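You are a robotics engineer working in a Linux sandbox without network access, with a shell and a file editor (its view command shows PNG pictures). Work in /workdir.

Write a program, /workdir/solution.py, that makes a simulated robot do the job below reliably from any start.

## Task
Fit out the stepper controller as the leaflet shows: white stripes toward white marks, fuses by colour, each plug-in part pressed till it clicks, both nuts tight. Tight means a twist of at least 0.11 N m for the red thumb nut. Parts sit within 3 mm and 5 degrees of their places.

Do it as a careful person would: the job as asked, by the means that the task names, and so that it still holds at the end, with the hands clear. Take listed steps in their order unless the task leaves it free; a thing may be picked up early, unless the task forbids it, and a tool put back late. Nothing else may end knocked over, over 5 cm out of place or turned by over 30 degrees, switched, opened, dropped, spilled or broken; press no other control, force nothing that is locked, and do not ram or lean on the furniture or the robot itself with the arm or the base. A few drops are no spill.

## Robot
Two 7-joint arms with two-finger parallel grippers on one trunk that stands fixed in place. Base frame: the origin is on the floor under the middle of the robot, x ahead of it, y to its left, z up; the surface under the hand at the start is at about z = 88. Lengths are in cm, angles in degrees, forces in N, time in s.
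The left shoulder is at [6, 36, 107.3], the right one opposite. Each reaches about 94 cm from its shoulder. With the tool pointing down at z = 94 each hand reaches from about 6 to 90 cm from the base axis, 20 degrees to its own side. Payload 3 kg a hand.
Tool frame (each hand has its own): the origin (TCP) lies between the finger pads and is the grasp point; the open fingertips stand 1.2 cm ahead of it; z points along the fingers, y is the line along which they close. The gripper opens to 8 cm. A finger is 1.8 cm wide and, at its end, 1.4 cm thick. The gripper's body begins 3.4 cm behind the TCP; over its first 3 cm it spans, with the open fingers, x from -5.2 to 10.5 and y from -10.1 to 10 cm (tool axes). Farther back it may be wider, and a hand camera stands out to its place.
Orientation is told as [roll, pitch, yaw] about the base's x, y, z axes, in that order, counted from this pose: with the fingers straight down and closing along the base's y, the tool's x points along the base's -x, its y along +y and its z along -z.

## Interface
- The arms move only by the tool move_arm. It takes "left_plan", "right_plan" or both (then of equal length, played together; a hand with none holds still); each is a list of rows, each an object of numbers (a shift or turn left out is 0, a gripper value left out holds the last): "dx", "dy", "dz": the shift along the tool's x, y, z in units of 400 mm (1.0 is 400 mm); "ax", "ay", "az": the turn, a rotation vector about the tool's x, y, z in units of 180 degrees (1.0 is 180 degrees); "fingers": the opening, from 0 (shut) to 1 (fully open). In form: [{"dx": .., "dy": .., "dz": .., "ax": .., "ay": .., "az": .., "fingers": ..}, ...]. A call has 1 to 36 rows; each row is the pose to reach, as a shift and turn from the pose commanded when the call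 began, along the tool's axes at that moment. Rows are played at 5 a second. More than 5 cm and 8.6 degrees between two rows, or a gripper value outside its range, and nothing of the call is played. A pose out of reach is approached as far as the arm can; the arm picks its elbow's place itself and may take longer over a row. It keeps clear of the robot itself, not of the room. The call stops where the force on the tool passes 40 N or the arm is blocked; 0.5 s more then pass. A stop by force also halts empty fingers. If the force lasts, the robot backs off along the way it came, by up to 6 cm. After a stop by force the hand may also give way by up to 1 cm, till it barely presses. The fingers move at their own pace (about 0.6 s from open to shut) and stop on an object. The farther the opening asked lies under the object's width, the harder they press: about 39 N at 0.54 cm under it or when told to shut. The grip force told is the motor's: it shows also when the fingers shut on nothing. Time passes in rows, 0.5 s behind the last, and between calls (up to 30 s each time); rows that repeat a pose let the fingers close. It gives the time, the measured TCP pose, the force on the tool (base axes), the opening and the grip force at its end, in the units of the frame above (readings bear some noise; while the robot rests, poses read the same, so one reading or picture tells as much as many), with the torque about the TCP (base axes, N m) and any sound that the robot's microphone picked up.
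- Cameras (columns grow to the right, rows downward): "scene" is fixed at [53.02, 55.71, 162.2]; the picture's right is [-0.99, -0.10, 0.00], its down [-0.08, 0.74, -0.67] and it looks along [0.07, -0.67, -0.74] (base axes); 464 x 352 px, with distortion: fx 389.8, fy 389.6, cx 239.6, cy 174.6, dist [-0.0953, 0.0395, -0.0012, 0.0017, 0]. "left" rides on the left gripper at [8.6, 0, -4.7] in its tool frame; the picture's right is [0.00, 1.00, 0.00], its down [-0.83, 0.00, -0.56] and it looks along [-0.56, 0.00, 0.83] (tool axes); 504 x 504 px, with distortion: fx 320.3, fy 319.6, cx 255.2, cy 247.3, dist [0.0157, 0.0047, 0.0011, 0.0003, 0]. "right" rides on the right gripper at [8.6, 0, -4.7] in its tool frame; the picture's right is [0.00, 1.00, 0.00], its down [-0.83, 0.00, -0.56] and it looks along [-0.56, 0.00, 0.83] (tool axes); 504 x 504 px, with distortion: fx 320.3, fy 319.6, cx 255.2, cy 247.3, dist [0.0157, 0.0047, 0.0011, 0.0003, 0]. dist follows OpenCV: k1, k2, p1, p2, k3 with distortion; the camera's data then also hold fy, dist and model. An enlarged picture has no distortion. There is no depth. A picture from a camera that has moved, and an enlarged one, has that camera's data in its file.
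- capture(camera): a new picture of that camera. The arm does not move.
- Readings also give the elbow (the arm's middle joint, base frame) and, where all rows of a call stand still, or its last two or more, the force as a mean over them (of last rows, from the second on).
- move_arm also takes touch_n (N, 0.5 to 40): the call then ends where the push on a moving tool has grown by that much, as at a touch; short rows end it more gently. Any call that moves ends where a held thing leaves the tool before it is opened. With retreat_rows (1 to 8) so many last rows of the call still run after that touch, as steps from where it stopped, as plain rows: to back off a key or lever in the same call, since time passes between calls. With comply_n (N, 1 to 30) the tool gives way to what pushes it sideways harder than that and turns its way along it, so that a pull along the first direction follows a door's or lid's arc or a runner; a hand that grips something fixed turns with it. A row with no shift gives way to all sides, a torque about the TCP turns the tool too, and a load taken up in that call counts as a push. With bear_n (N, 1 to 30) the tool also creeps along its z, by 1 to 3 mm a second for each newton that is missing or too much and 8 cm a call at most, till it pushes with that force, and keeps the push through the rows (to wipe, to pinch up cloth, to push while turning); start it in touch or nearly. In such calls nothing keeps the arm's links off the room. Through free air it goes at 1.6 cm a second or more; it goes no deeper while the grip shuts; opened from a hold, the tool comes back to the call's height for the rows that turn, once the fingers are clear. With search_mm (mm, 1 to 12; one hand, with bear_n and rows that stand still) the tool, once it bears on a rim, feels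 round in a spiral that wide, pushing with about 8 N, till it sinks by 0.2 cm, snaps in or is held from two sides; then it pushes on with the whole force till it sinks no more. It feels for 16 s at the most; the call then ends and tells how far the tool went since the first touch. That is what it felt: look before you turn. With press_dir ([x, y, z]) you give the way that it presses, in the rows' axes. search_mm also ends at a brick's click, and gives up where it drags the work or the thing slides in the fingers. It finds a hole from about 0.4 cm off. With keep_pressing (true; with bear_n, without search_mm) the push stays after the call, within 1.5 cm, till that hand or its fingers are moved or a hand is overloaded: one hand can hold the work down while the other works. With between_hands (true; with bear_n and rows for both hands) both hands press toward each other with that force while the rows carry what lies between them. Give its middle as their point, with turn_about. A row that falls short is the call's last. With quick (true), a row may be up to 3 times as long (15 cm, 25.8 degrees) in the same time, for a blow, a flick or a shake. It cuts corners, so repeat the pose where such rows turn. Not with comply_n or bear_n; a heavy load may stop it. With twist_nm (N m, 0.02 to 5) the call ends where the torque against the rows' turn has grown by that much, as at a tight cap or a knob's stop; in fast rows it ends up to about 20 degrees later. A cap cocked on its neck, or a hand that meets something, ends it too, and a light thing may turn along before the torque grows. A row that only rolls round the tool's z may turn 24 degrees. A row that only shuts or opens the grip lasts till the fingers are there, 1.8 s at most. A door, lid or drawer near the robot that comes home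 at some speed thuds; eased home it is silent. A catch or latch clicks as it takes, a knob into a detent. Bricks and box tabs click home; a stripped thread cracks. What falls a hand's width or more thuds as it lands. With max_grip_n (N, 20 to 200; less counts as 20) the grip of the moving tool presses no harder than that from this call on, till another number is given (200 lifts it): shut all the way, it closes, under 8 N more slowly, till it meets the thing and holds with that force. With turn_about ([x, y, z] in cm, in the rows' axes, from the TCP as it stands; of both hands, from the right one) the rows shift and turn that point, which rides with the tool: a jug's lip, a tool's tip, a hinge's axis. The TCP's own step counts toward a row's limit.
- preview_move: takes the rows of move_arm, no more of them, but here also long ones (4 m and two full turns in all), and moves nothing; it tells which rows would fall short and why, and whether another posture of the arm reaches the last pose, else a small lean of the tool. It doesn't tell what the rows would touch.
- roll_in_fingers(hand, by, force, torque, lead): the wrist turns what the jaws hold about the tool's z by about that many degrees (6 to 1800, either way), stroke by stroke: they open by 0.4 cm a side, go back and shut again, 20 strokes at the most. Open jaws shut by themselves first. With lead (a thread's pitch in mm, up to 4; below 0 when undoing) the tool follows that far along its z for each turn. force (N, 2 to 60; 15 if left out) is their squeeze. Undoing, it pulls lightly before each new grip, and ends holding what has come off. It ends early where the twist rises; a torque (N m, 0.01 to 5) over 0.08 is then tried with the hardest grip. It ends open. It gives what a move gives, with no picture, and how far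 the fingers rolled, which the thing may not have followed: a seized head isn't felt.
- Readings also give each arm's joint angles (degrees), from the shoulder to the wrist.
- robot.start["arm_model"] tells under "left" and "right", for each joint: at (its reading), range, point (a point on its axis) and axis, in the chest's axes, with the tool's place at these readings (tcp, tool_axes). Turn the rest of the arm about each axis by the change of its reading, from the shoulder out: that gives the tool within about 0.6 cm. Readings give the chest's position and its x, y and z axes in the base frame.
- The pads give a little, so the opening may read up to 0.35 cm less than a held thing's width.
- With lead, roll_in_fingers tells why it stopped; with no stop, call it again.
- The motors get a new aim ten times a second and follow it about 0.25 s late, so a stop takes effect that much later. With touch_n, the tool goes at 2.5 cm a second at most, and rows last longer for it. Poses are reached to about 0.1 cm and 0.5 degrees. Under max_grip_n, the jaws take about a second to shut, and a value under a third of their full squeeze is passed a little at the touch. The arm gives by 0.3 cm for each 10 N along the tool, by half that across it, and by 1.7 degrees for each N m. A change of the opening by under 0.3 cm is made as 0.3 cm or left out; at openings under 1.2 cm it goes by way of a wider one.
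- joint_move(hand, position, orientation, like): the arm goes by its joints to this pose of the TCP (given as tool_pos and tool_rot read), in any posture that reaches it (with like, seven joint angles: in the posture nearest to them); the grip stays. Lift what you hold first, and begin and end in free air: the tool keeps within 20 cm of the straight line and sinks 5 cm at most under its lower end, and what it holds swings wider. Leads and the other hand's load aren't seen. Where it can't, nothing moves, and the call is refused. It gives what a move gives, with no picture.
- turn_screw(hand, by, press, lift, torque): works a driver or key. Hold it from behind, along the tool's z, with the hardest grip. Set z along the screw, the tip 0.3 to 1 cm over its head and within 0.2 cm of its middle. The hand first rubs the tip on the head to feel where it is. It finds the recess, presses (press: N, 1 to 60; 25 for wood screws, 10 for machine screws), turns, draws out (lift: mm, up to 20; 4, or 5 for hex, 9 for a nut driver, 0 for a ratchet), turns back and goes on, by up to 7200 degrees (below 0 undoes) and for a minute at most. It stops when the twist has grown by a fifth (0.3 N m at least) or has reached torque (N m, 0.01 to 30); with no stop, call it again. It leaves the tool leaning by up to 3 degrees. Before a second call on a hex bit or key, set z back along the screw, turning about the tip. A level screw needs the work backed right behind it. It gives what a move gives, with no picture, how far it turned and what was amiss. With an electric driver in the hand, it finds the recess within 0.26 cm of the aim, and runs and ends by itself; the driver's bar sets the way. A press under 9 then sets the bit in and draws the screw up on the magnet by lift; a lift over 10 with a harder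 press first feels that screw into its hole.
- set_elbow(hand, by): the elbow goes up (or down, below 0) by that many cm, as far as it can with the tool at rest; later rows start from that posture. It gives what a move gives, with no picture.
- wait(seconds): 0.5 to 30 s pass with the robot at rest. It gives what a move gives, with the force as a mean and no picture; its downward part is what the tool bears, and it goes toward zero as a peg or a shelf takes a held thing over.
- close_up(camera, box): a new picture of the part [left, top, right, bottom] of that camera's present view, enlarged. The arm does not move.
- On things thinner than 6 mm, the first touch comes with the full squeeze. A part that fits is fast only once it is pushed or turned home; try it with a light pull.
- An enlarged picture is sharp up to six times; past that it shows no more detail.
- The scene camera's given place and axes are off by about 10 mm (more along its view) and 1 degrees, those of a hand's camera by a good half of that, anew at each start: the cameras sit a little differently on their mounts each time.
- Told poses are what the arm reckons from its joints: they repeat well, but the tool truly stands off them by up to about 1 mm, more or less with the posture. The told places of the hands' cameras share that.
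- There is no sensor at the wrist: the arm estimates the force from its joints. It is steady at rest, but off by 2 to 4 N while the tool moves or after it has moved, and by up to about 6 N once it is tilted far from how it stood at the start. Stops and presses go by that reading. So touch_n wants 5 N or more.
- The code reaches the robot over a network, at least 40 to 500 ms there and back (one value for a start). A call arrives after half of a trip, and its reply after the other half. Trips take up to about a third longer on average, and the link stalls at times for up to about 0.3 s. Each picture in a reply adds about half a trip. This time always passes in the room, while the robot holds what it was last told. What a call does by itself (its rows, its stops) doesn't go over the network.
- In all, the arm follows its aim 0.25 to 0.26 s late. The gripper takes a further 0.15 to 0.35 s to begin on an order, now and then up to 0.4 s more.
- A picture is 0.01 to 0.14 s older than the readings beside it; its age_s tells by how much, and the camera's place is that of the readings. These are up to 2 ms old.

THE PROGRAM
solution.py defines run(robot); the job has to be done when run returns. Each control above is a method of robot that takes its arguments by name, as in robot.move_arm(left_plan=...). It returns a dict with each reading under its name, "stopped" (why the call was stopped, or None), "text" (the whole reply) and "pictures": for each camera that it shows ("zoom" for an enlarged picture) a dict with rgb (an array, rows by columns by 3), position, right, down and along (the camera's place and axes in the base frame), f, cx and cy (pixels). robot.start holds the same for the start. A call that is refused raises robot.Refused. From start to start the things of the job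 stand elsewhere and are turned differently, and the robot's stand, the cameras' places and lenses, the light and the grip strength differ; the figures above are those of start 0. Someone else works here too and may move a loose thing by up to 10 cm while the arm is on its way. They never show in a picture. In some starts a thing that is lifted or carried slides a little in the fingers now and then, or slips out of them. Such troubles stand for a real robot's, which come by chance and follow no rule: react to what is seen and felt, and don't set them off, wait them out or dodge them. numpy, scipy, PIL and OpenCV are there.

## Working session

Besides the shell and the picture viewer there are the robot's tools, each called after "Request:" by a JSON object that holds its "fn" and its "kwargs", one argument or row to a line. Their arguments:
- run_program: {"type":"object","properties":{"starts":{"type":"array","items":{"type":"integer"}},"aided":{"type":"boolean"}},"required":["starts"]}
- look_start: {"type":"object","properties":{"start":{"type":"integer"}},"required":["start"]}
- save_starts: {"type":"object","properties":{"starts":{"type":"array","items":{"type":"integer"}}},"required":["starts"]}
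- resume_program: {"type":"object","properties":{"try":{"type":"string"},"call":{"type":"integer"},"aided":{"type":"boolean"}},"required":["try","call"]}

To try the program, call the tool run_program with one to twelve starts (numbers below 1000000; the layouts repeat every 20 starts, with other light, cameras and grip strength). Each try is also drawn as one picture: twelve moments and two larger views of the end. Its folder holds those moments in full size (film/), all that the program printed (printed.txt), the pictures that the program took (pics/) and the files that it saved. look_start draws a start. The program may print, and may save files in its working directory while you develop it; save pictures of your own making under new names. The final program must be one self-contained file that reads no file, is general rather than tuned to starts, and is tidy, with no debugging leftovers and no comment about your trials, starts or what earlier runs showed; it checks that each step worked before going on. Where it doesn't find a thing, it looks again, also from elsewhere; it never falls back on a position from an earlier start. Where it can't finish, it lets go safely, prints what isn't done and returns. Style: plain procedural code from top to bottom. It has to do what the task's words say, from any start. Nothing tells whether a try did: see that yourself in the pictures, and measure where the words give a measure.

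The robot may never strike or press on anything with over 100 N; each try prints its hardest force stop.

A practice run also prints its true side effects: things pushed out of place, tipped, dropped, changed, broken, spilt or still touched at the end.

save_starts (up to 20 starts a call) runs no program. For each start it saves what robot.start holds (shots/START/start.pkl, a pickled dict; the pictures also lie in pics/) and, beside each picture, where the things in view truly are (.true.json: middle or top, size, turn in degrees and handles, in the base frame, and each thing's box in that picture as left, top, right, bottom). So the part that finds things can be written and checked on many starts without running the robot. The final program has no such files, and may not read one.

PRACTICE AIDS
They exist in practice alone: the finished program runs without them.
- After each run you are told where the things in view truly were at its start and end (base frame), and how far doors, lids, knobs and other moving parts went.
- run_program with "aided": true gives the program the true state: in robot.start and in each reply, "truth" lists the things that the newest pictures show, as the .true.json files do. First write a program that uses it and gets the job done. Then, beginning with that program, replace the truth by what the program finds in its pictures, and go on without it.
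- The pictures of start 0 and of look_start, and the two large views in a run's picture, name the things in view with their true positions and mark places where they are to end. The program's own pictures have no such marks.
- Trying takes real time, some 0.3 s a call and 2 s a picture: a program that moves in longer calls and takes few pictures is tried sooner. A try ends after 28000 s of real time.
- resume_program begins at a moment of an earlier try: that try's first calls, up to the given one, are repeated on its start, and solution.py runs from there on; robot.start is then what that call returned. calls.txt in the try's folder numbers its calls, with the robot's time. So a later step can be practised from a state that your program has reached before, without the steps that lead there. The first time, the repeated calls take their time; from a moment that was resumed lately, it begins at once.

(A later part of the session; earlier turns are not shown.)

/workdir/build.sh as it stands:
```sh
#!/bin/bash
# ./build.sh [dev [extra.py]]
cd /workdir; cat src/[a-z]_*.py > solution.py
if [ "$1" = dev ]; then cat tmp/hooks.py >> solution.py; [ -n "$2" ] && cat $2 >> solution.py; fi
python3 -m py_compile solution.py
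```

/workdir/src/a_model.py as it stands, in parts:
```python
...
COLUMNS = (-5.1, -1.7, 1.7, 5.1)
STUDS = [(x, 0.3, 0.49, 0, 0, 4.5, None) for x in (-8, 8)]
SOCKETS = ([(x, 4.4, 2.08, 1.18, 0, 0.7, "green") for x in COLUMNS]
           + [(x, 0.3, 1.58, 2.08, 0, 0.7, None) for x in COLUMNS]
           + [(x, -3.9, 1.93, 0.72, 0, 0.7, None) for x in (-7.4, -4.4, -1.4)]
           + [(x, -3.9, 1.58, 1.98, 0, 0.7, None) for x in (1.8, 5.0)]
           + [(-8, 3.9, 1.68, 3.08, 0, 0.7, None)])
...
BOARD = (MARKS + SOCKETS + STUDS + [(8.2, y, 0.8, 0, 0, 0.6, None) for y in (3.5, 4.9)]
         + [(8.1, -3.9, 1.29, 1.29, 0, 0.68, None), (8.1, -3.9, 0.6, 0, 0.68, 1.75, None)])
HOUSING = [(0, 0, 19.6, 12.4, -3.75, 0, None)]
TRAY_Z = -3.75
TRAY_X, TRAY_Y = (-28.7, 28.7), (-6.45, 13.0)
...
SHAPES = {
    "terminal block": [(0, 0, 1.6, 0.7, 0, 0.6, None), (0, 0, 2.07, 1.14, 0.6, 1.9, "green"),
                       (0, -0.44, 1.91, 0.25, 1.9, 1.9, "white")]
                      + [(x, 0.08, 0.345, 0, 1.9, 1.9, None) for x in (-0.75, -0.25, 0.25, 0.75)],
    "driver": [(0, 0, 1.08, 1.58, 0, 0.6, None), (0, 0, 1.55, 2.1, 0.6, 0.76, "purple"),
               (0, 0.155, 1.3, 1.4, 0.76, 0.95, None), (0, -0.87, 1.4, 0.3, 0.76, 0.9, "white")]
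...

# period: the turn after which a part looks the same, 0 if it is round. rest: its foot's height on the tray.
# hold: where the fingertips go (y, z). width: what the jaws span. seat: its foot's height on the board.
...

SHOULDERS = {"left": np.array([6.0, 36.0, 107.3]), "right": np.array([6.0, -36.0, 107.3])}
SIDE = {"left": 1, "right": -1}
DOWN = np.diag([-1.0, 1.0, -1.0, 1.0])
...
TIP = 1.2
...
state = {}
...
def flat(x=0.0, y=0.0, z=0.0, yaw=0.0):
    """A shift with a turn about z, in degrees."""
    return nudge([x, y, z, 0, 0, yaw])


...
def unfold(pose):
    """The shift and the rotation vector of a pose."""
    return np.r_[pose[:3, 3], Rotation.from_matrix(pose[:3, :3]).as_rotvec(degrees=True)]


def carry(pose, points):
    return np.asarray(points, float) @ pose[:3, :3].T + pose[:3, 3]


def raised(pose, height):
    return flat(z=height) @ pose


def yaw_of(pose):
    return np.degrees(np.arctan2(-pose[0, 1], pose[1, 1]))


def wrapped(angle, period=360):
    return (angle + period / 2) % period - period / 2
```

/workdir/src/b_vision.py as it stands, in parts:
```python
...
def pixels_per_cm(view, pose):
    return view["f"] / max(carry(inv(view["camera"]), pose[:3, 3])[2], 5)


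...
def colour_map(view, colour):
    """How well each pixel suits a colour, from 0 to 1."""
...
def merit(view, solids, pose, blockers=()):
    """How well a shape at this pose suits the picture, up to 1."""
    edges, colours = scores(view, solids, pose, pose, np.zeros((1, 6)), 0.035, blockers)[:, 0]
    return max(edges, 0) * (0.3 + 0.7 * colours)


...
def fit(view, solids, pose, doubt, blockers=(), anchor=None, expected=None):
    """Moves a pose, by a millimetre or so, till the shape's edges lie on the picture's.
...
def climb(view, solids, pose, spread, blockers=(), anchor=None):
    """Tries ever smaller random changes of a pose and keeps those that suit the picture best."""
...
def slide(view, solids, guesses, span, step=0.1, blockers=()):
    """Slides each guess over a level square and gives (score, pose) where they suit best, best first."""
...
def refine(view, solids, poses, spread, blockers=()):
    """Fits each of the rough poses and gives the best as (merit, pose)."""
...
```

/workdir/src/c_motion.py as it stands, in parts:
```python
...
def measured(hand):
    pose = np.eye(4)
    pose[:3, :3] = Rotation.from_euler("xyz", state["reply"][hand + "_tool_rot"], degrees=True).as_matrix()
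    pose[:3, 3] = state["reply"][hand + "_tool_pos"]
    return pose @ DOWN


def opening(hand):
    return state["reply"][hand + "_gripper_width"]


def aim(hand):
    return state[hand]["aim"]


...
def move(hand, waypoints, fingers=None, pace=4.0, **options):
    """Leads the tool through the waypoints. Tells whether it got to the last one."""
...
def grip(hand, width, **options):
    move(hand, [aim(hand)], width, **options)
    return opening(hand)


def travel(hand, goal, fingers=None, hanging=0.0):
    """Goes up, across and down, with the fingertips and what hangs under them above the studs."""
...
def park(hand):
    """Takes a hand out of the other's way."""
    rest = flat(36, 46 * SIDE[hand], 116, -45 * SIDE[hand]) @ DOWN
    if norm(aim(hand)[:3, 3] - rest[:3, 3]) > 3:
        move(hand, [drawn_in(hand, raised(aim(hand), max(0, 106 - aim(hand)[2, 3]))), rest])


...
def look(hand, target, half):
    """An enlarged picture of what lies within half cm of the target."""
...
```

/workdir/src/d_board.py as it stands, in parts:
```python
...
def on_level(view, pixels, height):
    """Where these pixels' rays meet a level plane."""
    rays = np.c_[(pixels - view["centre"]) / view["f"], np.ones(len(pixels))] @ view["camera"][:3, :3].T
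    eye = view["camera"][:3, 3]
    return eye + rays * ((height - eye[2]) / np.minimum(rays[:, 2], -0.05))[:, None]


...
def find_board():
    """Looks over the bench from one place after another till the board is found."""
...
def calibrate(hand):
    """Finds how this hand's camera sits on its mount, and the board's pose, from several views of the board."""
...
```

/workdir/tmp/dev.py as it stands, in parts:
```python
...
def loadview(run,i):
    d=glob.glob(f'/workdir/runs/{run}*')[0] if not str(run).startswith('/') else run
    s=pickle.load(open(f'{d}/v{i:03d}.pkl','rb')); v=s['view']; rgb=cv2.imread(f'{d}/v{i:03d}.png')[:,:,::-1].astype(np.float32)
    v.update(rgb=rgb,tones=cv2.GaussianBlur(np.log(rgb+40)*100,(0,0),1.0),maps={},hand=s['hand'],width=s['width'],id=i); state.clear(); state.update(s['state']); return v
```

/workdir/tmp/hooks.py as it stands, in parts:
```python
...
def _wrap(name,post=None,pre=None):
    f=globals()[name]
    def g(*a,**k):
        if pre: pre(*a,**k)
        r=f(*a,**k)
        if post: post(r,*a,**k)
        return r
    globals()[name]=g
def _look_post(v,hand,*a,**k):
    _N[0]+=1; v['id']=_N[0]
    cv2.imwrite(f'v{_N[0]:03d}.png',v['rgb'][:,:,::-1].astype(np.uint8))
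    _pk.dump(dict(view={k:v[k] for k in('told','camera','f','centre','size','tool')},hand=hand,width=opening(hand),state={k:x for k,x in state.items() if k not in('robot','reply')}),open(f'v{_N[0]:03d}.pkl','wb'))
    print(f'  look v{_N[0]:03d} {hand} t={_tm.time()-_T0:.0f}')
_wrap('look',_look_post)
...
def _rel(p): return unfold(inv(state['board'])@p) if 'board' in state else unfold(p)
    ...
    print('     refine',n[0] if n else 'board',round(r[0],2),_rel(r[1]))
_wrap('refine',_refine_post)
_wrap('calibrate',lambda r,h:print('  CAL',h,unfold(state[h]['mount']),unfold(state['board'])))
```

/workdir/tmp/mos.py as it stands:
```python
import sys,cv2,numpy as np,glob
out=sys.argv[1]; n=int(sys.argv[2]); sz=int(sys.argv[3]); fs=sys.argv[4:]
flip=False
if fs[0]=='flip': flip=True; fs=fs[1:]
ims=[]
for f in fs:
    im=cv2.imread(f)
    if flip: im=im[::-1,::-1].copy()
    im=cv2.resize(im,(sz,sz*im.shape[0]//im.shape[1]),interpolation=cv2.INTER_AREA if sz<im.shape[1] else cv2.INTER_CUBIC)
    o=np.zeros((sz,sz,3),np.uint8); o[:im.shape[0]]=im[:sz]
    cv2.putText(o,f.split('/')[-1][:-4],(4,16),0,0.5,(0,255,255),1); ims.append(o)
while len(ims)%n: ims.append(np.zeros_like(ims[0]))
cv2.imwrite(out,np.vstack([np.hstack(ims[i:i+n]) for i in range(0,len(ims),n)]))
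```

```bash
cd /workdir && cat > src/e_search.py <<'E'
# ---------------------------------------------------------------- finding the loose parts

def fittings(board):
    """What may hide a part: the controller and all that is on it."""
    return [(board, HOUSING + SOCKETS + STUDS)] + [(board @ seat, SHAPES[kind]) for kind, seat in state["fitted"]]


def fingers_of(hand):
    """The two fingers, as something that hides things."""
    half = opening(hand) / 2
    return (aim(hand), [(0, side * (half + thick / 2), 2.0, thick, top, tip, None)
                        for side in (-1, 1) for thick, top, tip in ((1.5, -0.6, TIP), (2.6, -6, -0.6))])


def apart(first, second):
    return norm(first[:2, 3] - second[:2, 3])


def patches(view, kind, board):
    """Places on the tray, in the board's frame, where the picture has a patch of this part's colour."""
    part = PARTS[kind]
    scale = pixels_per_cm(view, flat(*on_level(view, view["size"][None] / 2, board[2, 3] + TRAY_Z)[0]))
    painted = (colour_map(view, part.colour) > 0.4).astype(np.uint8)
    merged = cv2.dilate(painted, np.ones((int(scale * (1.2 if kind == "driver" else 0.1)) + 1,) * 2, np.uint8))
    count, labels, _, middles = cv2.connectedComponentsWithStats(merged)
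    areas = np.bincount(labels.ravel(), painted.ravel(), count) / scale ** 2
    level = board[2, 3] + TRAY_Z + part.rest + (3.0 if kind == "pillar" else 1.0)
    places = carry(inv(board), on_level(view, middles[1:], level))
    return [(x, y) for (x, y, _), area in zip(places, areas[1:])
            if part.area[0] < area < part.area[1] and abs(x) < TRAY_X[1] + 0.5 and TRAY_Y[0] - 0.5 < y < TRAY_Y[1] + 0.5
            and not (abs(x) < 10 and abs(y) < 6.4)]


def spot(view, kind, board, blockers=(), near=None):
    """Upright parts of one kind that a picture may show on the tray, as (merit, pose), best first."""
    solids, part = SHAPES[kind], PARTS[kind]
    blockers = [*blockers, *fittings(board)]
    found = []
    for x, y in patches(view, kind, board):
        seed = board @ flat(x, y, TRAY_Z + part.rest)
        if near is not None and apart(seed, near) > 2.5:
            continue
        guesses = [seed @ flat(yaw=turn) for turn in np.arange(0, max(part.period, 1), 10)]
        rough = [pose for _, pose in slide(view, solids, guesses, 0.9, 0.1, blockers)]
        tries = []
        for pose in rough:
            if len(tries) < 3 and all(abs(wrapped(yaw_of(pose) - yaw_of(known), part.period)) > 40 for known in tries):
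                tries.append(pose)
        found.append(refine(view, solids, tries, [0.08, 0.08, 0.02, 0, 0, 4 * (part.period > 0)], blockers))
    return sorted(found, key=lambda item: -item[0])
E
python3 - <<'E'
s=open('/workdir/src/a_model.py').read()
a=s.index('# period:'); b=s.index('SHOULDERS =')
s=s[:a]+'''# colour, area: the patch that a part shows from above. period: the turn after which it looks the same, 0 if round.
# rest, seat: its foot's height on the tray and on the board. hold: where the fingertips go (y, z).
# width: what the jaws span.
Part = namedtuple("Part", "colour area period rest seat hold width")
PARTS = {
    "terminal block": Part("green", (0.6, 7), 360, 0, 0.1, (0, 1.0), 1.15),
    "driver": Part("purple", (0.05, 5), 360, 0, 0.1, (0.155, 1.1), 1.4),
    "module": Part("dark", (0.3, 12), 360, 0, 0.1, (0.25, 1.0), 1.96),
    "knob": Part("dark", (0.6, 9), 0, 0, 0.75, (0, 0.6), 1.8),
    "relay": Part("orange", (1.5, 10), 180, 0, 0.1, (0, 1.1), 1.95),
    "pillar": Part("dark", (0.03, 0.7), 0, 0, 0, (0, 1.9), 1.4),
    "nut": Part("red", (0.6, 6), 0, 0, 3.3, (0, 0.4), 1.6),
    "bridge": Part("dark", (4, 25), 180, 0.8, 3.0, (0, 0.45), 3.0),
}
for shade in ("red", "blue", "yellow"):
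    SHAPES[shade + " fuse"] = [(0, 0, 1.89, 0.5, 0.6, 1.8, shade)]
    PARTS[shade + " fuse"] = Part(shade, (0.3, 5), 180, 0.07, 0.1, (0, 0.9), 0.5)

'''+s[b:]
open('/workdir/src/a_model.py','w').write(s)
E
cat > tmp/t2.py <<'E'
exec(open('/workdir/tmp/dev.py').read())
for run in sys.argv[1:]:
 for i,c in ((8,(19.5,2.5)),(15,(-19.5,2.5))):
    v=loadview(run,i); B=state['board']; state['fitted']=[]
    for kind in PARTS:
        if kind=='bridge': continue
        t=time.time(); r=spot(v,kind,B)
        if r: print(run,i,kind,len(r),f'{time.time()-t:.1f}s',' | '.join(f"{m:.2f} ({u[0]:.1f},{u[1]:.1f},{u[5]:.0f})" for m,p in r for u in [unfold(inv(B)@p)] if m>.1))
E
export OMP_NUM_THREADS=1; python3 tmp/t2.py 008_start0 008_start9 & python3 tmp/t2.py 008_start6 008_start11 > tmp/o2.txt; wait; cat tmp/o2.txt
```

```text
008_start0 8 module 16 12.0s 0.15 (8.2,10.9,-0) | 0.14 (9.2,-4.4,179) | 0.13 (22.7,5.4,160) | 0.11 (13.3,-0.1,0) | 0.11 (17.9,-0.1,2) | 0.10 (27.1,-4.9,0)
008_start0 8 knob 10 0.8s 0.65 (27.2,-4.7,-0) | 0.26 (27.0,-0.3,-0) | 0.24 (27.1,-0.3,-0) | 0.24 (22.5,-0.3,-0)
008_start0 8 relay 2 0.7s 0.65 (18.0,-0.1,1) | 0.65 (13.4,-0.1,0)
008_start0 8 pillar 18 1.6s 0.64 (22.6,5.0,-0) | 0.48 (22.5,4.8,-0) | 0.23 (13.3,-5.8,-0) | 0.18 (19.5,-0.1,-0) | 0.18 (26.8,-4.9,-0) | 0.16 (23.9,4.3,-0) | 0.14 (18.1,-5.9,-0) | 0.14 (13.2,-4.4,-0) | 0.11 (20.4,13.6,-0) | 0.10 (8.8,10.2,-0)
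008_start0 8 nut 5 0.4s 0.74 (27.2,-0.1,-0) | 0.70 (22.6,-0.1,-0) | 0.14 (17.9,-0.5,-0) | 0.12 (13.1,-0.4,-0)
008_start0 8 red fuse 5 1.8s 0.53 (18.0,-4.7,0) | 0.28 (18.5,-0.1,91) | 0.28 (22.7,-0.4,-15) | 0.25 (13.9,-0.1,90) | 0.22 (26.8,-0.2,128)
008_start0 8 blue fuse 1 0.3s 0.48 (22.6,-4.7,1)
008_start0 8 yellow fuse 1 0.3s 0.60 (13.4,-4.7,-1)
008_start0 15 terminal block 4 2.9s 0.65 (-18.0,-0.1,-0) | 0.59 (-13.4,-0.1,-0) | 0.58 (-27.2,-0.1,0) | 0.53 (-22.6,-0.1,90)
008_start0 15 driver 3 4.0s 0.28 (-13.4,-4.7,2) | 0.24 (-27.2,-4.6,-92) | 0.22 (-18.0,-4.6,91)
008_start0 15 module 12 11.5s 0.40 (-27.2,5.4,0) | 0.21 (-7.4,10.4,-93) | 0.16 (-22.5,-4.9,1) | 0.16 (-13.3,-4.9,-1) | 0.15 (-18.1,-3.8,-1) | 0.15 (-9.3,4.3,180) | 0.14 (-17.5,0.2,91) | 0.14 (-9.3,-4.2,0) | 0.11 (-26.9,-3.5,-15) | 0.10 (-27.0,0.2,91) | 0.10 (-22.7,5.4,-172) | 0.10 (-22.5,0.4,179)
008_start0 15 knob 12 1.4s 0.19 (-27.0,5.7,-0) | 0.18 (-13.7,-4.4,-0) | 0.16 (-18.2,-4.6,-0) | 0.15 (-22.4,-4.4,-0) | 0.12 (-26.8,-4.6,-0) | 0.11 (-22.5,-0.3,-0) | 0.11 (-26.7,-0.2,-0)
008_start0 15 pillar 10 1.0s 0.57 (-22.6,5.0,-0) | 0.18 (-16.3,-5.8,-0) | 0.14 (-22.6,-5.2,-0) | 0.14 (-22.6,-5.2,-0) | 0.13 (-22.6,-5.2,-0) | 0.10 (-23.4,-4.5,-0)
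008_start9 8 module 18 12.8s 0.19 (9.2,-4.3,-179) | 0.17 (7.8,10.2,-94) | 0.14 (9.1,5.9,-148) | 0.13 (13.3,0.3,-180) | 0.12 (22.7,5.4,162) | 0.12 (13.8,-5.8,90) | 0.12 (18.4,-5.8,91) | 0.11 (18.0,0.3,2) | 0.11 (22.8,-4.2,95) | 0.11 (27.0,-5.0,-0)
008_start9 8 knob 12 0.9s 0.65 (27.2,-4.7,-0) | 0.24 (22.4,-0.2,-0) | 0.22 (27.0,-0.3,-0)
008_start9 8 relay 2 0.5s 0.72 (18.0,-0.1,1) | 0.62 (13.4,-0.1,2)
008_start9 8 pillar 14 0.9s 0.69 (22.6,4.9,-0) | 0.69 (22.6,4.9,-0) | 0.17 (23.9,4.5,-0) | 0.17 (17.6,-4.7,-0) | 0.16 (17.6,-4.7,-0) | 0.13 (8.9,10.2,-0) | 0.11 (13.3,-2.8,-0)
008_start9 8 nut 5 0.3s 0.75 (27.2,-0.1,-0) | 0.73 (22.6,-0.1,-0) | 0.18 (18.0,-0.5,-0) | 0.15 (13.2,-0.4,-0) | 0.14 (17.4,-4.4,-0)
008_start9 8 red fuse 6 1.4s 0.57 (18.0,-4.7,-1) | 0.32 (22.7,-0.4,-13) | 0.31 (18.5,-0.1,92) | 0.31 (18.5,-0.0,92) | 0.25 (13.9,-0.1,89) | 0.22 (26.9,-0.2,132)
008_start9 8 blue fuse 1 0.3s 0.46 (22.6,-4.7,1)
008_start9 8 yellow fuse 1 0.3s 0.64 (13.4,-4.7,-0)
008_start9 15 terminal block 4 2.5s 0.57 (-27.2,-0.2,-1) | 0.56 (-22.6,-0.2,90) | 0.55 (-18.0,-0.2,0) | 0.51 (-13.4,-0.2,0)
008_start9 15 driver 2 2.7s 0.28 (-13.4,-4.8,1) | 0.23 (-18.0,-4.8,92)
008_start9 15 module 9 7.6s 0.48 (-27.1,5.3,0) | 0.17 (-18.1,-4.0,-0) | 0.16 (-27.3,-5.5,-178) | 0.16 (-22.5,-5.1,-0) | 0.15 (-13.3,-5.1,0) | 0.13 (-22.7,5.4,-174) | 0.11 (-27.5,0.1,-93) | 0.10 (-17.4,0.1,91) | 0.10 (-22.5,0.3,180)
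008_start9 15 knob 8 0.6s 0.18 (-27.1,5.2,0) | 0.17 (-18.2,-4.8,0) | 0.16 (-22.3,-4.6,0) | 0.12 (-13.6,-4.5,0) | 0.12 (-26.8,-4.8,0) | 0.11 (-22.6,-0.4,0) | 0.10 (-26.7,-0.3,0)
008_start9 15 pillar 7 0.4s 0.67 (-22.6,4.9,0) | 0.27 (-26.8,-6.0,0) | 0.15 (-22.4,3.9,0) | 0.15 (-22.4,3.8,0) | 0.15 (-22.6,-5.3,0)
008_start6 8 module 19 13.6s 0.21 (7.8,10.3,-94) | 0.17 (8.9,6.2,-155) | 0.15 (22.7,5.6,160) | 0.15 (22.8,5.6,160) | 0.14 (9.2,-4.4,-179) | 0.14 (13.3,0.4,-180) | 0.12 (22.8,-5.6,90) | 0.12 (17.7,-5.6,-89) | 0.12 (13.8,-5.6,90) | 0.10 (27.1,-4.9,1)
008_start6 8 knob 15 1.6s 0.67 (27.2,-4.6,-0) | 0.28 (22.5,-0.2,-0) | 0.21 (27.0,-0.2,-0) | 0.13 (27.4,0.1,-0) | 0.11 (9.5,5.2,-0)
008_start6 8 relay 2 0.8s 0.69 (18.0,-0.0,1) | 0.64 (13.4,-0.0,1)
008_start6 8 pillar 11 1.1s 0.72 (22.6,5.0,-0) | 0.45 (22.5,4.8,-0) | 0.16 (23.5,-4.2,-0) | 0.15 (17.5,-4.6,-0) | 0.15 (17.5,-4.6,-0) | 0.14 (14.4,-3.5,-0) | 0.12 (22.2,3.7,-0)
008_start6 8 nut 5 0.5s 0.74 (27.2,-0.0,-0) | 0.71 (22.6,-0.0,-0) | 0.17 (17.9,0.5,-0) | 0.15 (17.4,-4.3,-0) | 0.15 (13.2,-0.3,-0)
008_start6 8 red fuse 5 1.6s 0.49 (18.0,-4.6,-1) | 0.29 (18.5,-0.0,91) | 0.26 (13.9,-0.0,90) | 0.25 (22.6,-0.4,161) | 0.22 (27.1,-0.3,139)
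008_start6 8 blue fuse 1 0.4s 0.43 (22.6,-4.6,1)
008_start6 8 yellow fuse 2 0.6s 0.66 (13.4,-4.6,-1) | 0.16 (28.7,-6.5,89)
008_start6 15 terminal block 4 3.6s 0.57 (-13.4,-0.3,0) | 0.56 (-18.0,-0.3,-0) | 0.55 (-27.2,-0.4,-1) | 0.53 (-22.6,-0.4,91)
008_start6 15 driver 2 3.0s 0.29 (-13.4,-4.9,3) | 0.23 (-18.0,-4.9,92)
008_start6 15 module 11 8.9s 0.40 (-27.2,5.1,-0) | 0.17 (-18.2,-4.1,-0) | 0.15 (-13.3,-5.1,-1) | 0.13 (-22.7,-5.2,5) | 0.12 (-26.8,-4.8,-90) | 0.12 (-9.2,-4.7,0) | 0.11 (-17.5,-0.1,89) | 0.11 (-27.0,0.2,-100)
008_start6 15 knob 8 0.6s 0.20 (-27.1,5.5,0) | 0.15 (-13.6,-4.7,0) | 0.15 (-18.2,-5.1,0) | 0.14 (-26.8,-4.8,0) | 0.12 (-22.4,-4.7,0) | 0.11 (-22.6,-0.5,0)
008_start6 15 pillar 8 0.5s 0.52 (-22.6,4.7,0) | 0.24 (-26.9,-6.1,0) | 0.19 (-22.6,-5.5,0)
008_start6 15 yellow fuse 2 0.6s 
008_start11 8 module 12 9.4s 0.13 (27.0,-5.0,0) | 0.12 (17.8,-5.7,-90) | 0.12 (17.9,0.4,-176) | 0.10 (5.6,13.9,-90)
008_start11 8 knob 9 0.8s 0.68 (27.2,-4.7,0) | 0.27 (22.4,-0.3,0) | 0.23 (27.0,-0.3,0) | 0.11 (17.2,-4.2,0)
008_start11 8 relay 4 1.1s 0.69 (18.0,-0.1,1) | 0.65 (13.4,-0.1,1) | 0.16 (27.6,0.2,130) | 0.13 (22.1,-0.6,61)
008_start11 8 pillar 15 1.0s 0.67 (22.6,4.9,0) | 0.18 (10.4,6.6,0) | 0.15 (19.5,-0.1,0) | 0.11 (8.8,10.3,0)
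008_start11 8 nut 5 0.4s 0.74 (27.2,-0.1,0) | 0.70 (22.6,-0.1,0) | 0.14 (18.0,0.3,0) | 0.13 (17.3,-4.3,0) | 0.13 (13.1,-0.4,0)
008_start11 8 red fuse 5 1.5s 0.53 (18.0,-4.7,0) | 0.30 (18.5,-0.0,92) | 0.25 (13.9,-0.1,89) | 0.25 (22.7,-0.4,-12) | 0.22 (26.8,-0.2,130)
008_start11 8 blue fuse 1 0.3s 0.50 (22.6,-4.7,1)
008_start11 8 yellow fuse 1 0.3s 0.59 (13.4,-4.7,-0)
008_start11 15 terminal block 4 2.8s 0.56 (-18.0,0.0,0) | 0.55 (-22.6,0.0,90) | 0.54 (-27.2,-0.0,-0) | 0.49 (-13.4,0.0,-1)
008_start11 15 module 11 9.2s 0.42 (-27.2,5.5,0) | 0.42 (-9.0,4.0,1) | 0.22 (-7.7,10.5,93) | 0.19 (-27.3,-5.2,-180) | 0.18 (-18.1,-3.7,-0) | 0.17 (-13.3,-4.9,-0) | 0.14 (-9.2,-4.8,-0) | 0.13 (-22.6,-4.9,6) | 0.11 (-27.1,0.3,91) | 0.10 (-22.9,0.5,-179)
008_start11 15 knob 11 1.0s 0.20 (-18.1,-4.7,-0) | 0.17 (-27.0,5.8,-0) | 0.15 (-13.3,-4.3,-0) | 0.14 (-22.4,-4.4,-0) | 0.12 (-22.5,-0.2,-0) | 0.11 (-26.8,-4.5,-0)
008_start11 15 relay 1 0.4s 
008_start11 15 pillar 9 0.8s 0.60 (-22.6,5.1,-0) | 0.12 (-23.4,-4.5,-0) | 0.12 (-22.3,3.7,-0) | 0.10 (-8.3,10.2,-0)
```

```bash
cd /workdir && cat > tmp/x2.py <<'E'
def begin(robot):
    state.update(robot=robot, reply=robot.start, fitted=[])
    for hand in SIDE: state[hand]={"aim":measured(hand),"mount":np.eye(4)}
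def truth(name,near):
    T=[t for t in state.get('truth',[]) if name in t['name']]
    return min(T,key=lambda t:norm(np.array(t['centre'])-near[:3,3])) if T else None
def take(hand,kind,pose):
    part=PARTS[kind]; board=state[hand]['board']
    hold=flat(0,part.hold[0],part.hold[1]+TIP,0 if hand=='left' else 180)@DOWN
    travel(hand,raised(pose@hold,4.5),part.width+1.6)
    view=look(hand,carry(pose,[0,0,1]),3)
    m,p=spot(view,kind,board,[fingers_of(hand)],pose)[0]
    if part.period<360: p=p@flat(yaw=(wrapped(yaw_of(pose)-yaw_of(p)) if part.period==0 else 180*round(wrapped(yaw_of(pose)-yaw_of(p))/180)))
    print('take',kind,round(m,2),_rel(p))
    move(hand,[raised(p@hold,2.5)]); ok=move(hand,[p@hold],touch_n=8)
    w=grip(hand,0); print('  width',w,ok,state['reply'][hand+'_finger_force'],state['reply'][hand+'_contact_force'])
    state[hand]['held']=inv(hold)
def sight(hand,kind,seat):
    board=state[hand]['board']
    view=look(hand,carry(board@seat,[0,0,1.6]),4.5)
    tool=view['tool']; exp=tool@state[hand]['held']; fg=fingers_of(hand)
    p=climb(view,SHAPES[kind],exp,np.array([.08,.04,.04,.5,2,.5]),[fg],tool)
    p=fit(view,SHAPES[kind],p,[.15,.1,.08,1,4,1],[fg],tool,exp)
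    bl=[fg,(p,SHAPES[kind])]+fittings(board)[1:]
    b=climb(view,BOARD,board,np.array([.08,.08,.05,.2,.2,.3]),bl,board@seat)
    b=fit(view,BOARD,b,[.15,.15,.1,.3,.3,.4],bl,board@seat,board)
    print('  sight part',round(merit(view,SHAPES[kind],p,[fg]),2),unfold(inv(tool)@p@inv(exp)@tool),'board',round(merit(view,BOARD,b,bl),2),unfold(inv(board@seat)@b@seat))
    return inv(tool)@p,b
def put(hand,kind,seat,mode):
    board=state[hand]['board']
    travel(hand,raised(board@seat,1.5)@inv(state[hand]['held']),hanging=1.1)
    held,b=sight(hand,kind,seat)
    goal=b@seat@inv(held)
    move(hand,[raised(goal,1.0)])
    state[hand]['held']=held; sight(hand,kind,seat)
    state['verbose']=True
    print('  goal',goal[:3,3])
    if mode=='steps':
        for h in (0.5,0.3,0.15,0,-0.15,-0.3,-0.45,-0.6,-0.75,-0.9):
            ok=move(hand,[raised(goal,h)]*3,pace=.5)
            if 'click' in state['reply']['text'] or not ok: break
    elif mode=='bear':
        move(hand,[raised(goal,.45)]); 
        for n in (10,20,30):
            move(hand,[aim(hand)]*8,bear_n=n)
            if 'click' in state['reply']['text']: break
    else:
        move(hand,[raised(goal,-1.0)],pace=.25,touch_n=30)
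    look(hand,carry(board@seat,[0,0,1.]),2.5)
    state['verbose']=False
    grip(hand,PARTS[kind].width+.6)
    move(hand,[raised(aim(hand),3.5)])
    view=look(hand,carry(board@seat,[0,0,1.]),4.5)
    bl=[fingers_of(hand)]+fittings(b)
    p=fit(view,SHAPES[kind],climb(view,SHAPES[kind],b@seat,np.array([.05,.05,.15,1,1,1]),bl),[.05,.05,.3,2,2,2],bl,None,b@seat)
    print('  seated',round(merit(view,SHAPES[kind],p,bl),2),unfold(inv(b@seat)@p))
    state['fitted'].append((kind,seat))
def run(robot):
    begin(robot)
    state['board']=find_board()
    calibrate('right'); calibrate('left')
    B=state['left']['board']
    for (x,yaw),col,mode in zip(((-18,0),(-22.6,90),(-27.2,0)),COLUMNS[::-1],('steps','bear','touch')):
        take('left','terminal block',B@flat(x,-.15,TRAY_Z,yaw))
        put('left','terminal block',flat(col,4.4,.1),mode)
    take('left','module',B@flat(-27.2,5.4,TRAY_Z)); put('left','module',flat(-8,3.9,.1),'steps')
    take('left','driver',B@flat(-13.4,-4.75,TRAY_Z)); put('left','driver',flat(5.1,.3,.1),'steps')
    park('left'); B=state['right']['board']
    take('right','knob',B@flat(27.2,-4.8,TRAY_Z)); put('right','knob',flat(8.1,-3.9,.75),'steps')
    take('right','red fuse',B@flat(18,-4.8,TRAY_Z)); put('right','red fuse',flat(-7.4,-3.9,.1),'steps')
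    take('right','relay',B@flat(18,-.2,TRAY_Z)); put('right','relay',flat(1.8,-3.9,.1),'steps')
E
python3 - <<'E'
s=open('/workdir/tmp/hooks.py').read()
s=s.replace("_wrap('refine',_refine_post)\n","")
s=s.replace("""    print(f'  look v{_N[0]:03d} {hand} t={_tm.time()-_T0:.0f}')""","""    print(f'[v{_N[0]:03d}]',end=' ')""")
open('/workdir/tmp/hooks.py','w').write(s)
s=open('/workdir/tmp/x2.py').read()
s=s.replace("travel(hand,raised(board@seat,1.5)@","travel(hand,raised(board@seat,1.5)@")
open('/workdir/tmp/x2.py','w').write(s)
E
./build.sh dev tmp/x2.py
```

```text
(no output)
```

Request:
{"fn": "run_program", "kwargs": {
  "starts": [0]
}}

```text
start 0: the program ran to its end; ended at 320 s after 176 calls; force stops 0; side effects: none; picture: runs/009_start0/film.png
truly, at the start (base frame, cm): controller base middle [62.9, -2.1, 94.6], turned -92.0 degrees; white pillar middle [68.5, 20.3, 91.9], turned -92.0 degrees; white pillar middle [67.0, -24.9, 91.9], turned -92.0 degrees; fan bridge middle [73.9, -2.5, 91.9], turned -92.0 degrees; purple motor driver middle [58.6, 11.4, 91.4], turned -92.0 degrees; green terminal block middle [63.2, 11.3, 91.4], turned -92.0 degrees; purple motor driver middle [58.7, 16.0, 91.4], turned -2.0 degrees; green terminal block middle [63.3, 15.9, 91.4], turned -92.0 degrees; purple motor driver middle [58.9, 20.6, 91.4], turned -92.0 degrees; green terminal block middle [63.5, 20.5, 91.4], turned -2.0 degrees; purple motor driver middle [59.0, 25.2, 91.4], turned 178.0 degrees; green terminal block middle [63.6, 25.0, 91.4], turned -92.0 degrees; red fuse middle [57.5, -20.0, 91.4], turned -92.0 degrees; blue fuse middle [57.3, -24.6, 91.4], turned -92.0 degrees; yellow fuse middle [57.6, -15.4, 91.4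], turned -92.0 degrees; orange relay middle [62.2, -15.5, 91.5], turned -92.0 degrees
truly, at the end (base frame, cm): controller base middle [62.9, -2.1, 94.6], turned -92.0 degrees; white pillar middle [68.5, 20.3, 91.9], turned -92.0 degrees; fan bridge middle [73.9, -2.5, 91.9], turned -92.0 degrees; purple motor driver middle [62.9, -7.2, 95.5], turned -92.0 degrees; green terminal block middle [63.2, 11.3, 91.4], turned -92.0 degrees; purple motor driver middle [58.7, 16.0, 91.4], turned -2.0 degrees; green terminal block middle [67.0, -7.4, 95.4], turned -92.0 degrees; purple motor driver middle [58.9, 20.6, 91.4], turned -92.0 degrees; green terminal block middle [67.1, -4.0, 95.3], turned -92.0 degrees; purple motor driver middle [59.0, 25.2, 91.4], turned 178.0 degrees; green terminal block middle [67.3, -0.6, 95.3], turned -92.0 degrees; red fuse middle [59.2, 5.7, 95.7], turned -93.0 degrees; orange relay middle [58.8, -3.8, 95.9], turned -91.0 degrees; processor module middle [67.2, 5.7, 95.6], turned -92.0 degrees; black feed knob middle [58.6, -10.1, 95.9], turned -93.0 degrees; controller kit board middle [66.1, -2.3, 89.6], turned -92.0 degrees
03, 0.0, 0.01] w 1.69 39.1 | None []
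[v042] [v043]   seated 0.69 [-0.01 -0.02  0.11 -0.12  0.09 -0.06]
[v044] take red fuse 0.93 [18.03 -4.88 -3.57 -0.   -0.   -0.21]
  width 0.43 True 39.4 [1.8, 1.0, 0.5]
[v045]   sight part 0.4 [-0.22  0.04  0.04  0.89 -1.28 -0.57] board 0.84 [ 0.02 -0.03  0.04  0.01 -0.02  0.02]
[v046]   sight part 0.53 [-0.03  0.03  0.02  0.33 -0.19  0.61] board 0.84 [ 0.01 -0.01  0.02  0.09 -0.01 -0.04]
  goal [59.22  5.15 96.58]
    move_arm right {} pos [59.17, 5.2, 97.16] [0.8, 1.3, 87.2] F [0.7, -0.1, 0.8] T [-0.06, 0.02, -0.03] w 0.43 39.1 | None []
    move_arm right {} pos [59.18, 5.22, 97.13] [0.8, 1.2, 87.2] F [0.5, -0.3, 2.9] T [-0.03, 0.02, 0.01] w 0.43 39.3 | None []
    move_arm right {} pos [59.17, 5.25, 97.05] [0.8, 1.1, 87.2] F [0.6, 0.9, 4.9] T [-0.02, 0.06, -0.04] w 0.43 38.7 | None []
    move_arm right {} pos [59.16, 5.24, 97.03] [0.6, 1.0, 87.2] F [2.8, 1.3, 5.9] T [0.02, 0.02, -0.03] w 0.43 39.1 | None []
    move_arm right {} pos [59.17, 5.22, 96.99] [0.5, 1.0, 87.2] F [1.8, 0.7, 10.0] T [-0.03, 0.08, -0.05] w 0.43 38.9 | None []
    move_arm right {} pos [59.17, 5.22, 96.97] [0.5, 1.0, 87.2] F [1.7, 0.3, 11.5] T [-0.03, 0.09, -0.05] w 0.43 39.1 | None []
[v047] [v048]   seated 0.6 [-0.03 -0.08  0.05 -1.83 -1.38 -2.54]
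[v049] take relay 0.77 [18.03 -0.29 -3.68  0.    0.   -0.43]
  width 1.86 True 38.8 [-0.7, -0.2, -1.4]
[v050]   sight part 0.71 [-0.15  0.03  0.13 -0.04  2.47  0.78] board 0.7 [-0.02  0.02  0.03 -0.01 -0.04  0.08]
[v051]   sight part 0.68 [-0.01 -0.    0.    0.24  0.14  0.4 ] board 0.69 [-0.01  0.02  0.03 -0.01 -0.03  0.08]
  goal [58.92 -3.94 96.85]
    move_arm right {} pos [58.88, -3.88, 97.44] [-0.1, -2.2, 88.9] F [-0.4, 0.3, 2.6] T [-0.07, -0.13, -0.01] w 1.86 38.4 | None []
    move_arm right {} pos [58.87, -3.85, 97.33] [-0.1, -2.2, 88.9] F [-1.1, 0.0, 5.9] T [-0.04, -0.11, -0.05] w 1.86 39.0 | None []
    move_arm right {} pos [58.87, -3.85, 97.3] [-0.1, -2.2, 88.9] F [-1.9, -0.7, 7.3] T [-0.02, -0.09, -0.07] w 1.86 38.5 | None []
    move_arm right {} pos [58.86, -3.87, 97.28] [-0.1, -2.2, 88.9] F [-2.9, -0.7, 10.7] T [-0.09, -0.1, -0.06] w 1.86 38.3 | None []
    move_arm right {} pos [58.86, -3.87, 97.25] [-0.2, -2.2, 88.9] F [-3.3, -1.2, 12.6] T [-0.11, -0.05, -0.03] w 1.86 39.3 | None []
    move_arm right {} pos [58.87, -3.87, 97.22] [-0.2, -2.2, 88.9] F [-3.7, -1.7, 14.5] T [-0.09, -0.03, -0.01] w 1.86 39.2 | None []
[v052] [v053]   seated 0.77 [-0.06 -0.    0.31 -0.1   0.38  0.63]
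```

```bash
cd /workdir && sed -e 's/move_arm \(left\|right\)//' -e 's/| None \[\]//' runs/009_start0/printed.txt | cut -c1-230 | head -75
```

```text
[v001] [v002] [v003] [v004] [v005] [v006] [v007]   CAL right [-0.07  0.39  1.05 -0.35 -0.57 -0.17] [ 62.83  -2.15  94.3   -0.    -0.   -92.22]
[v008] [v009] [v010] [v011] [v012] [v013]   CAL left [ 0.44  0.74  0.04 -0.49  0.56 -0.08] [ 62.88  -2.1   94.19  -0.    -0.   -91.63]
[v014] take terminal block 0.79 [-18.03   0.01  -3.73  -0.     0.     0.05]
  width 1.11 True 39.6 [0.4, 0.8, 1.8]
[v015]   sight part 0.47 [ 0.02 -0.    0.08 -1.21  0.07 -0.45] board 0.76 [ 0.02 -0.04  0.    0.09  0.01  0.11]
[v016]   sight part 0.48 [-0.01 -0.    0.01  0.28 -0.01 -0.09] board 0.76 [ 0.04 -0.04 -0.02 -0.06 -0.04  0.03]
  goal [67.09 -7.37 96.57]
     {} pos [66.98, -7.49, 97.18] [-1.3, 0.1, -91.6] F [0.6, -0.5, 0.6] T [0.09, 0.05, 0.04] w 1.11 38.9 
     {} pos [67.02, -7.51, 96.98] [-1.3, 0.1, -91.7] F [1.7, 0.7, 0.0] T [-0.04, 0.02, 0.09] w 1.11 39.6 
     {} pos [66.99, -7.51, 96.85] [-1.3, 0.1, -91.7] F [0.5, -0.7, 0.0] T [0.06, 0.04, 0.12] w 1.11 39.5 
     {} pos [67.01, -7.51, 96.78] [-1.3, 0.1, -91.6] F [-0.7, -0.3, 2.7] T [0.07, -0.03, 0.16] w 1.11 39.5 
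     {} pos [67.01, -7.51, 96.77] [-1.2, 0.1, -91.6] F [-1.0, 0.0, 4.7] T [0.06, -0.02, 0.13] w 1.11 38.8 
     {} pos [67.03, -7.51, 96.77] [-1.1, 0.1, -91.6] F [-1.8, 0.7, 8.1] T [0.06, -0.02, 0.15] w 1.11 38.3 
     {} pos [67.04, -7.51, 96.76] [-1.1, 0.0, -91.6] F [-2.6, 1.2, 9.7] T [0.05, -0.01, 0.15] w 1.11 39.1 
[v017] [v018]   seated 0.76 [-0.09  0.09  0.28  1.15 -0.7   0.42]
[v019] take terminal block 0.78 [-22.58  -0.02  -3.75   0.     0.    90.45]
  width 1.11 True 39.2 [0.5, -0.2, 1.0]
[v020]   sight part 0.46 [-0.09  0.01  0.03  0.65 -0.13 -0.75] board 0.74 [ 0.01 -0.02  0.    0.07  0.04  0.06]
[v021]   sight part 0.44 [ 0.01 -0.01 -0.01 -1.69 -0.07  0.09] board 0.7 [ 0.04 -0.05 -0.01 -0.04 -0.04  0.01]
  goal [67.2  -3.85 96.52]
     {} pos [67.11, -3.97, 97.02] [0.8, 0.3, -92.4] F [0.4, 0.7, 0.4] T [-0.15, 0.11, 0.18] w 1.11 38.8 
     {'bear_n': 10} pos [67.09, -3.98, 96.58] [0.9, 0.2, -92.4] F [-1.1, 0.7, 10.8] T [-0.23, 0.28, 0.19] w 1.11 39.3 | None ['heard: snap']
     {'bear_n': 20} pos [67.1, -3.98, 96.58] [1.1, 0.0, -92.5] F [-4.2, 3.5, 20.5] T [-0.26, 0.33, 0.14] w 1.11 39.1 
     {'bear_n': 30} pos [67.1, -3.98, 96.57] [1.4, -0.1, -92.5] F [-7.6, 6.1, 30.1] T [-0.23, 0.31, 0.15] w 1.11 39.1 
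[v022] [v023]   seated 0.75 [-0.08  0.06  0.09  1.66  0.49  0.49]
[v024] take terminal block 0.79 [-27.18   0.09  -3.75  -0.     0.     0.24]
  width 1.11 True 38.8 [1.1, -0.1, 1.1]
[v025]   sight part 0.47 [-0.03  0.    0.06  0.34 -0.15 -1.1 ] board 0.73 [ 0.02  0.03  0.01  0.01 -0.02  0.08]
[v026]   sight part 0.47 [-0.   -0.    0.   -0.16 -0.   -0.01] board 0.68 [ 0.02  0.01 -0.01 -0.06 -0.01  0.04]
  goal [67.36 -0.51 96.55]
     {'touch_n': 30} pos [67.21, -0.64, 96.63] [0.7, -0.1, -92.7] F [-2.7, 1.8, 16.0] T [-0.05, 0.46, 0.01] w 1.11 38.6 | None ['heard: snap']
[v027] [v028]   seated 0.76 [-0.09  0.05  0.12  1.41 -1.07  0.18]
[v029] take module 0.76 [-27.19   5.6   -3.72   0.    -0.     0.23]
  width 1.88 True 38.8 [1.8, 0.4, 1.0]
[v030]   sight part 0.41 [-0.02  0.01  0.07 -0.43 -0.87 -0.05] board 0.47 [ 0.04  0.06 -0.01 -0.03 -0.13  0.07]
[v031]   sight part 0.47 [ 0.01 -0.01 -0.    0.06 -0.11 -0.07] board 0.47 [ 0.03  0.05 -0.   -0.02 -0.15  0.09]
  goal [67.31  5.76 96.54]
     {} pos [67.19, 5.72, 97.28] [-0.3, 0.7, -91.4] F [4.2, 0.5, 2.4] T [0.0, 0.29, 0.15] w 1.88 39.3 
     {} pos [67.19, 5.71, 97.19] [-0.4, 0.7, -91.4] F [1.6, 0.9, 5.3] T [0.03, 0.32, 0.13] w 1.88 39.0 
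     {} pos [67.2, 5.71, 97.18] [-0.4, 0.7, -91.4] F [0.8, 1.2, 7.8] T [0.03, 0.33, 0.14] w 1.88 38.9 
     {} pos [67.2, 5.69, 97.13] [-0.3, 0.7, -91.4] F [0.7, 1.4, 8.8] T [0.02, 0.37, 0.14] w 1.88 39.1 
[v032] [v033]   seated 0.63 [-0.04 -0.    0.52 -9.19  1.2   0.94]
[v034] take driver 0.51 [-13.43  -4.62  -3.78   0.    -0.     0.57]
  width 1.32 True 39.2 [0.9, -0.3, 0.4]
[v035]   sight part 0.82 [-0.07  0.    0.08  0.08 -0.6  -0.36] board 0.69 [ 0.01 -0.04 -0.01 -0.06  0.03  0.06]
[v036]   sight part 0.79 [-0.02 -0.02  0.02  0.05 -0.1   0.03] board 0.68 [ 0.01 -0.04 -0.01 -0.02 -0.02  0.06]
  goal [63.15 -7.15 96.65]
     {} pos [63.05, -7.22, 97.24] [-0.1, 0.8, -92.0] F [1.3, 0.2, -1.2] T [-0.12, 0.18, 0.01] w 1.32 39.3 
     {} pos [63.03, -7.26, 97.03] [-0.1, 0.8, -92.0] F [-0.5, 0.1, 1.2] T [-0.29, 0.02, 0.06] w 1.32 39.3 
     {} pos [63.01, -7.25, 96.99] [-0.1, 0.7, -92.1] F [1.0, -2.2, 2.1] T [-0.22, 0.08, 0.04] w 1.32 38.9 
     {} pos [63.03, -7.27, 96.84] [-0.1, 0.8, -92.0] F [1.2, 0.4, 4.2] T [-0.22, 0.2, 0.0] w 1.32 39.0 
     {} pos [63.03, -7.26, 96.84] [0.0, 0.6, -92.0] F [1.9, -1.4, 5.1] T [-0.25, 0.19, -0.02] w 1.32 39.6 
     {} pos [63.03, -7.26, 96.83] [0.0, 0.6, -92.0] F [1.1, -0.8, 8.4] T [-0.24, 0.21, -0.01] w 1.32 38.9 
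     {} pos [63.03, -7.26, 96.83] [0.0, 0.6, -92.0] F [0.8, -0.3, 10.0] T [-0.23, 0.23, -0.01] w 1.32 38.8 
[v037] [v038]   seated 0.56 [-0.04 -0.01  0.13  0.12 -0.57 -0.01]
[v039] take knob 0.91 [27.21 -4.93 -3.69 -0.    0.   -0.59]
  width 1.69 True 38.5 [0.3, 0.1, -0.1]
[v040]   sight part 0.58 [-0.04  0.03  0.03  0.54  0.08 -0.  ] board 0.58 [ 0.01  0.04 -0.    0.21  0.07  0.05]
[v041]   sight part 0.54 [-0.    0.    0.    0.22 -0.06 -0.  ] board 0.17 [-0.01  0.04  0.01  0.17  0.14  0.01]
  goal [ 58.69 -10.15  96.88]
     {} pos [58.65, -10.16, 97.36] [0.1, 0.0, 87.8] F [0.1, 2.0, -1.1] T [-0.25, -0.05, 0.0] w 1.69 38.9 
     {} pos [58.63, -10.13, 97.14] [0.1, 0.0, 87.8] F [-1.2, 0.4, -0.7] T [-0.11, -0.14, -0.01] w 1.69 39.5 
     {} pos [58.66, -10.16, 97.02] [0.1, 0.0, 87.8] F [-1.1, 0.5, -0.8] T [-0.03, -0.14, -0.01] w 1.69 39.0 
     {} pos [58.67, -10.15, 96.99] [0.1, 0.0, 87.8] F [-0.7, 0.2, 2.2] T [-0.02, -0.04, 0.01] w 1.69 38.6 
     {} pos [58.66, -10.14, 96.98] [0.1, 0.0, 87.8] F [-2.3, -0.5, 6.2] T [-0.04, -0.04, 0.03] w 1.69 38.9 
     {} pos [58.66, -10.14, 96.98] [0.1, -0.1, 87.8] F [-2.9, -1.1, 8.1] T [-0.03, -0.04, 0.01] w 1.69 38.7 
     {} pos [58.66, -10.14, 96.97] [0.0, -0.1, 87.8] F [-3.6, -1.2, 10.1] T [-0.05, -0.04, 0.0] w 1.69 38.6 
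     {} pos [58.66, -10.13, 96.94] [0.0, -0.1, 87.7] F [-4.8, -2.0, 14.0] T [-0.03, 0.0, 0.01] w 1.69 39.1 
[v042] [v043]   seated 0.69 [-0.01 -0.02  0.11 -0.12  0.09 -0.06]
[v044] take red fuse 0.93 [18.03 -4.88 -3.57 -0.   -0.   -0.21]
  width 0.43 True 39.4 [1.8, 1.0, 0.5]
[v045]   sight part 0.4 [-0.22  0.04  0.04  0.89 -1.28 -0.57] board 0.84 [ 0.02 -0.03  0.04  0.01 -0.02  0.02]
[v046]   sight part 0.53 [-0.03  0.03  0.02  0.33 -0.19  0.61] board 0.84 [ 0.01 -0.01  0.02  0.09 -0.01 -0.04]
  goal [59.22  5.15 96.58]
     {} pos [59.17, 5.2, 97.16] [0.8, 1.3, 87.2] F [0.7, -0.1, 0.8] T [-0.06, 0.02, -0.03] w 0.43 39.1 
```

View /workdir/runs/009_start0/film.png

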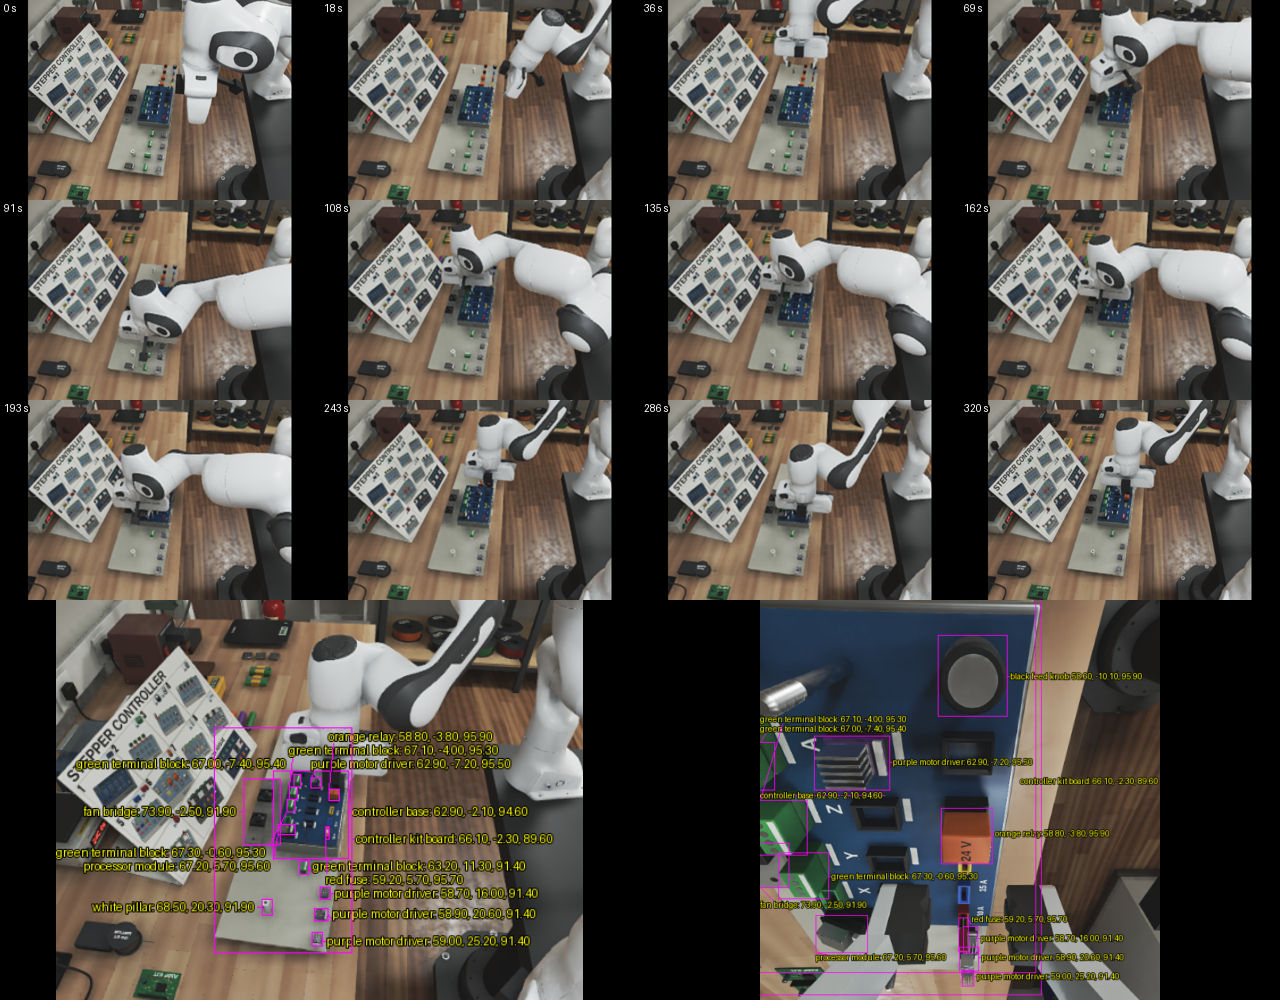

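```bash
cd /workdir && rm -f tmp/m.png && R=runs/009_start0; python3 tmp/mos.py tmp/m.png 4 460 $R/v0{19,20,22,23,29,30,32,33,40,45,47,50}.png
```

```text
(no output)
```

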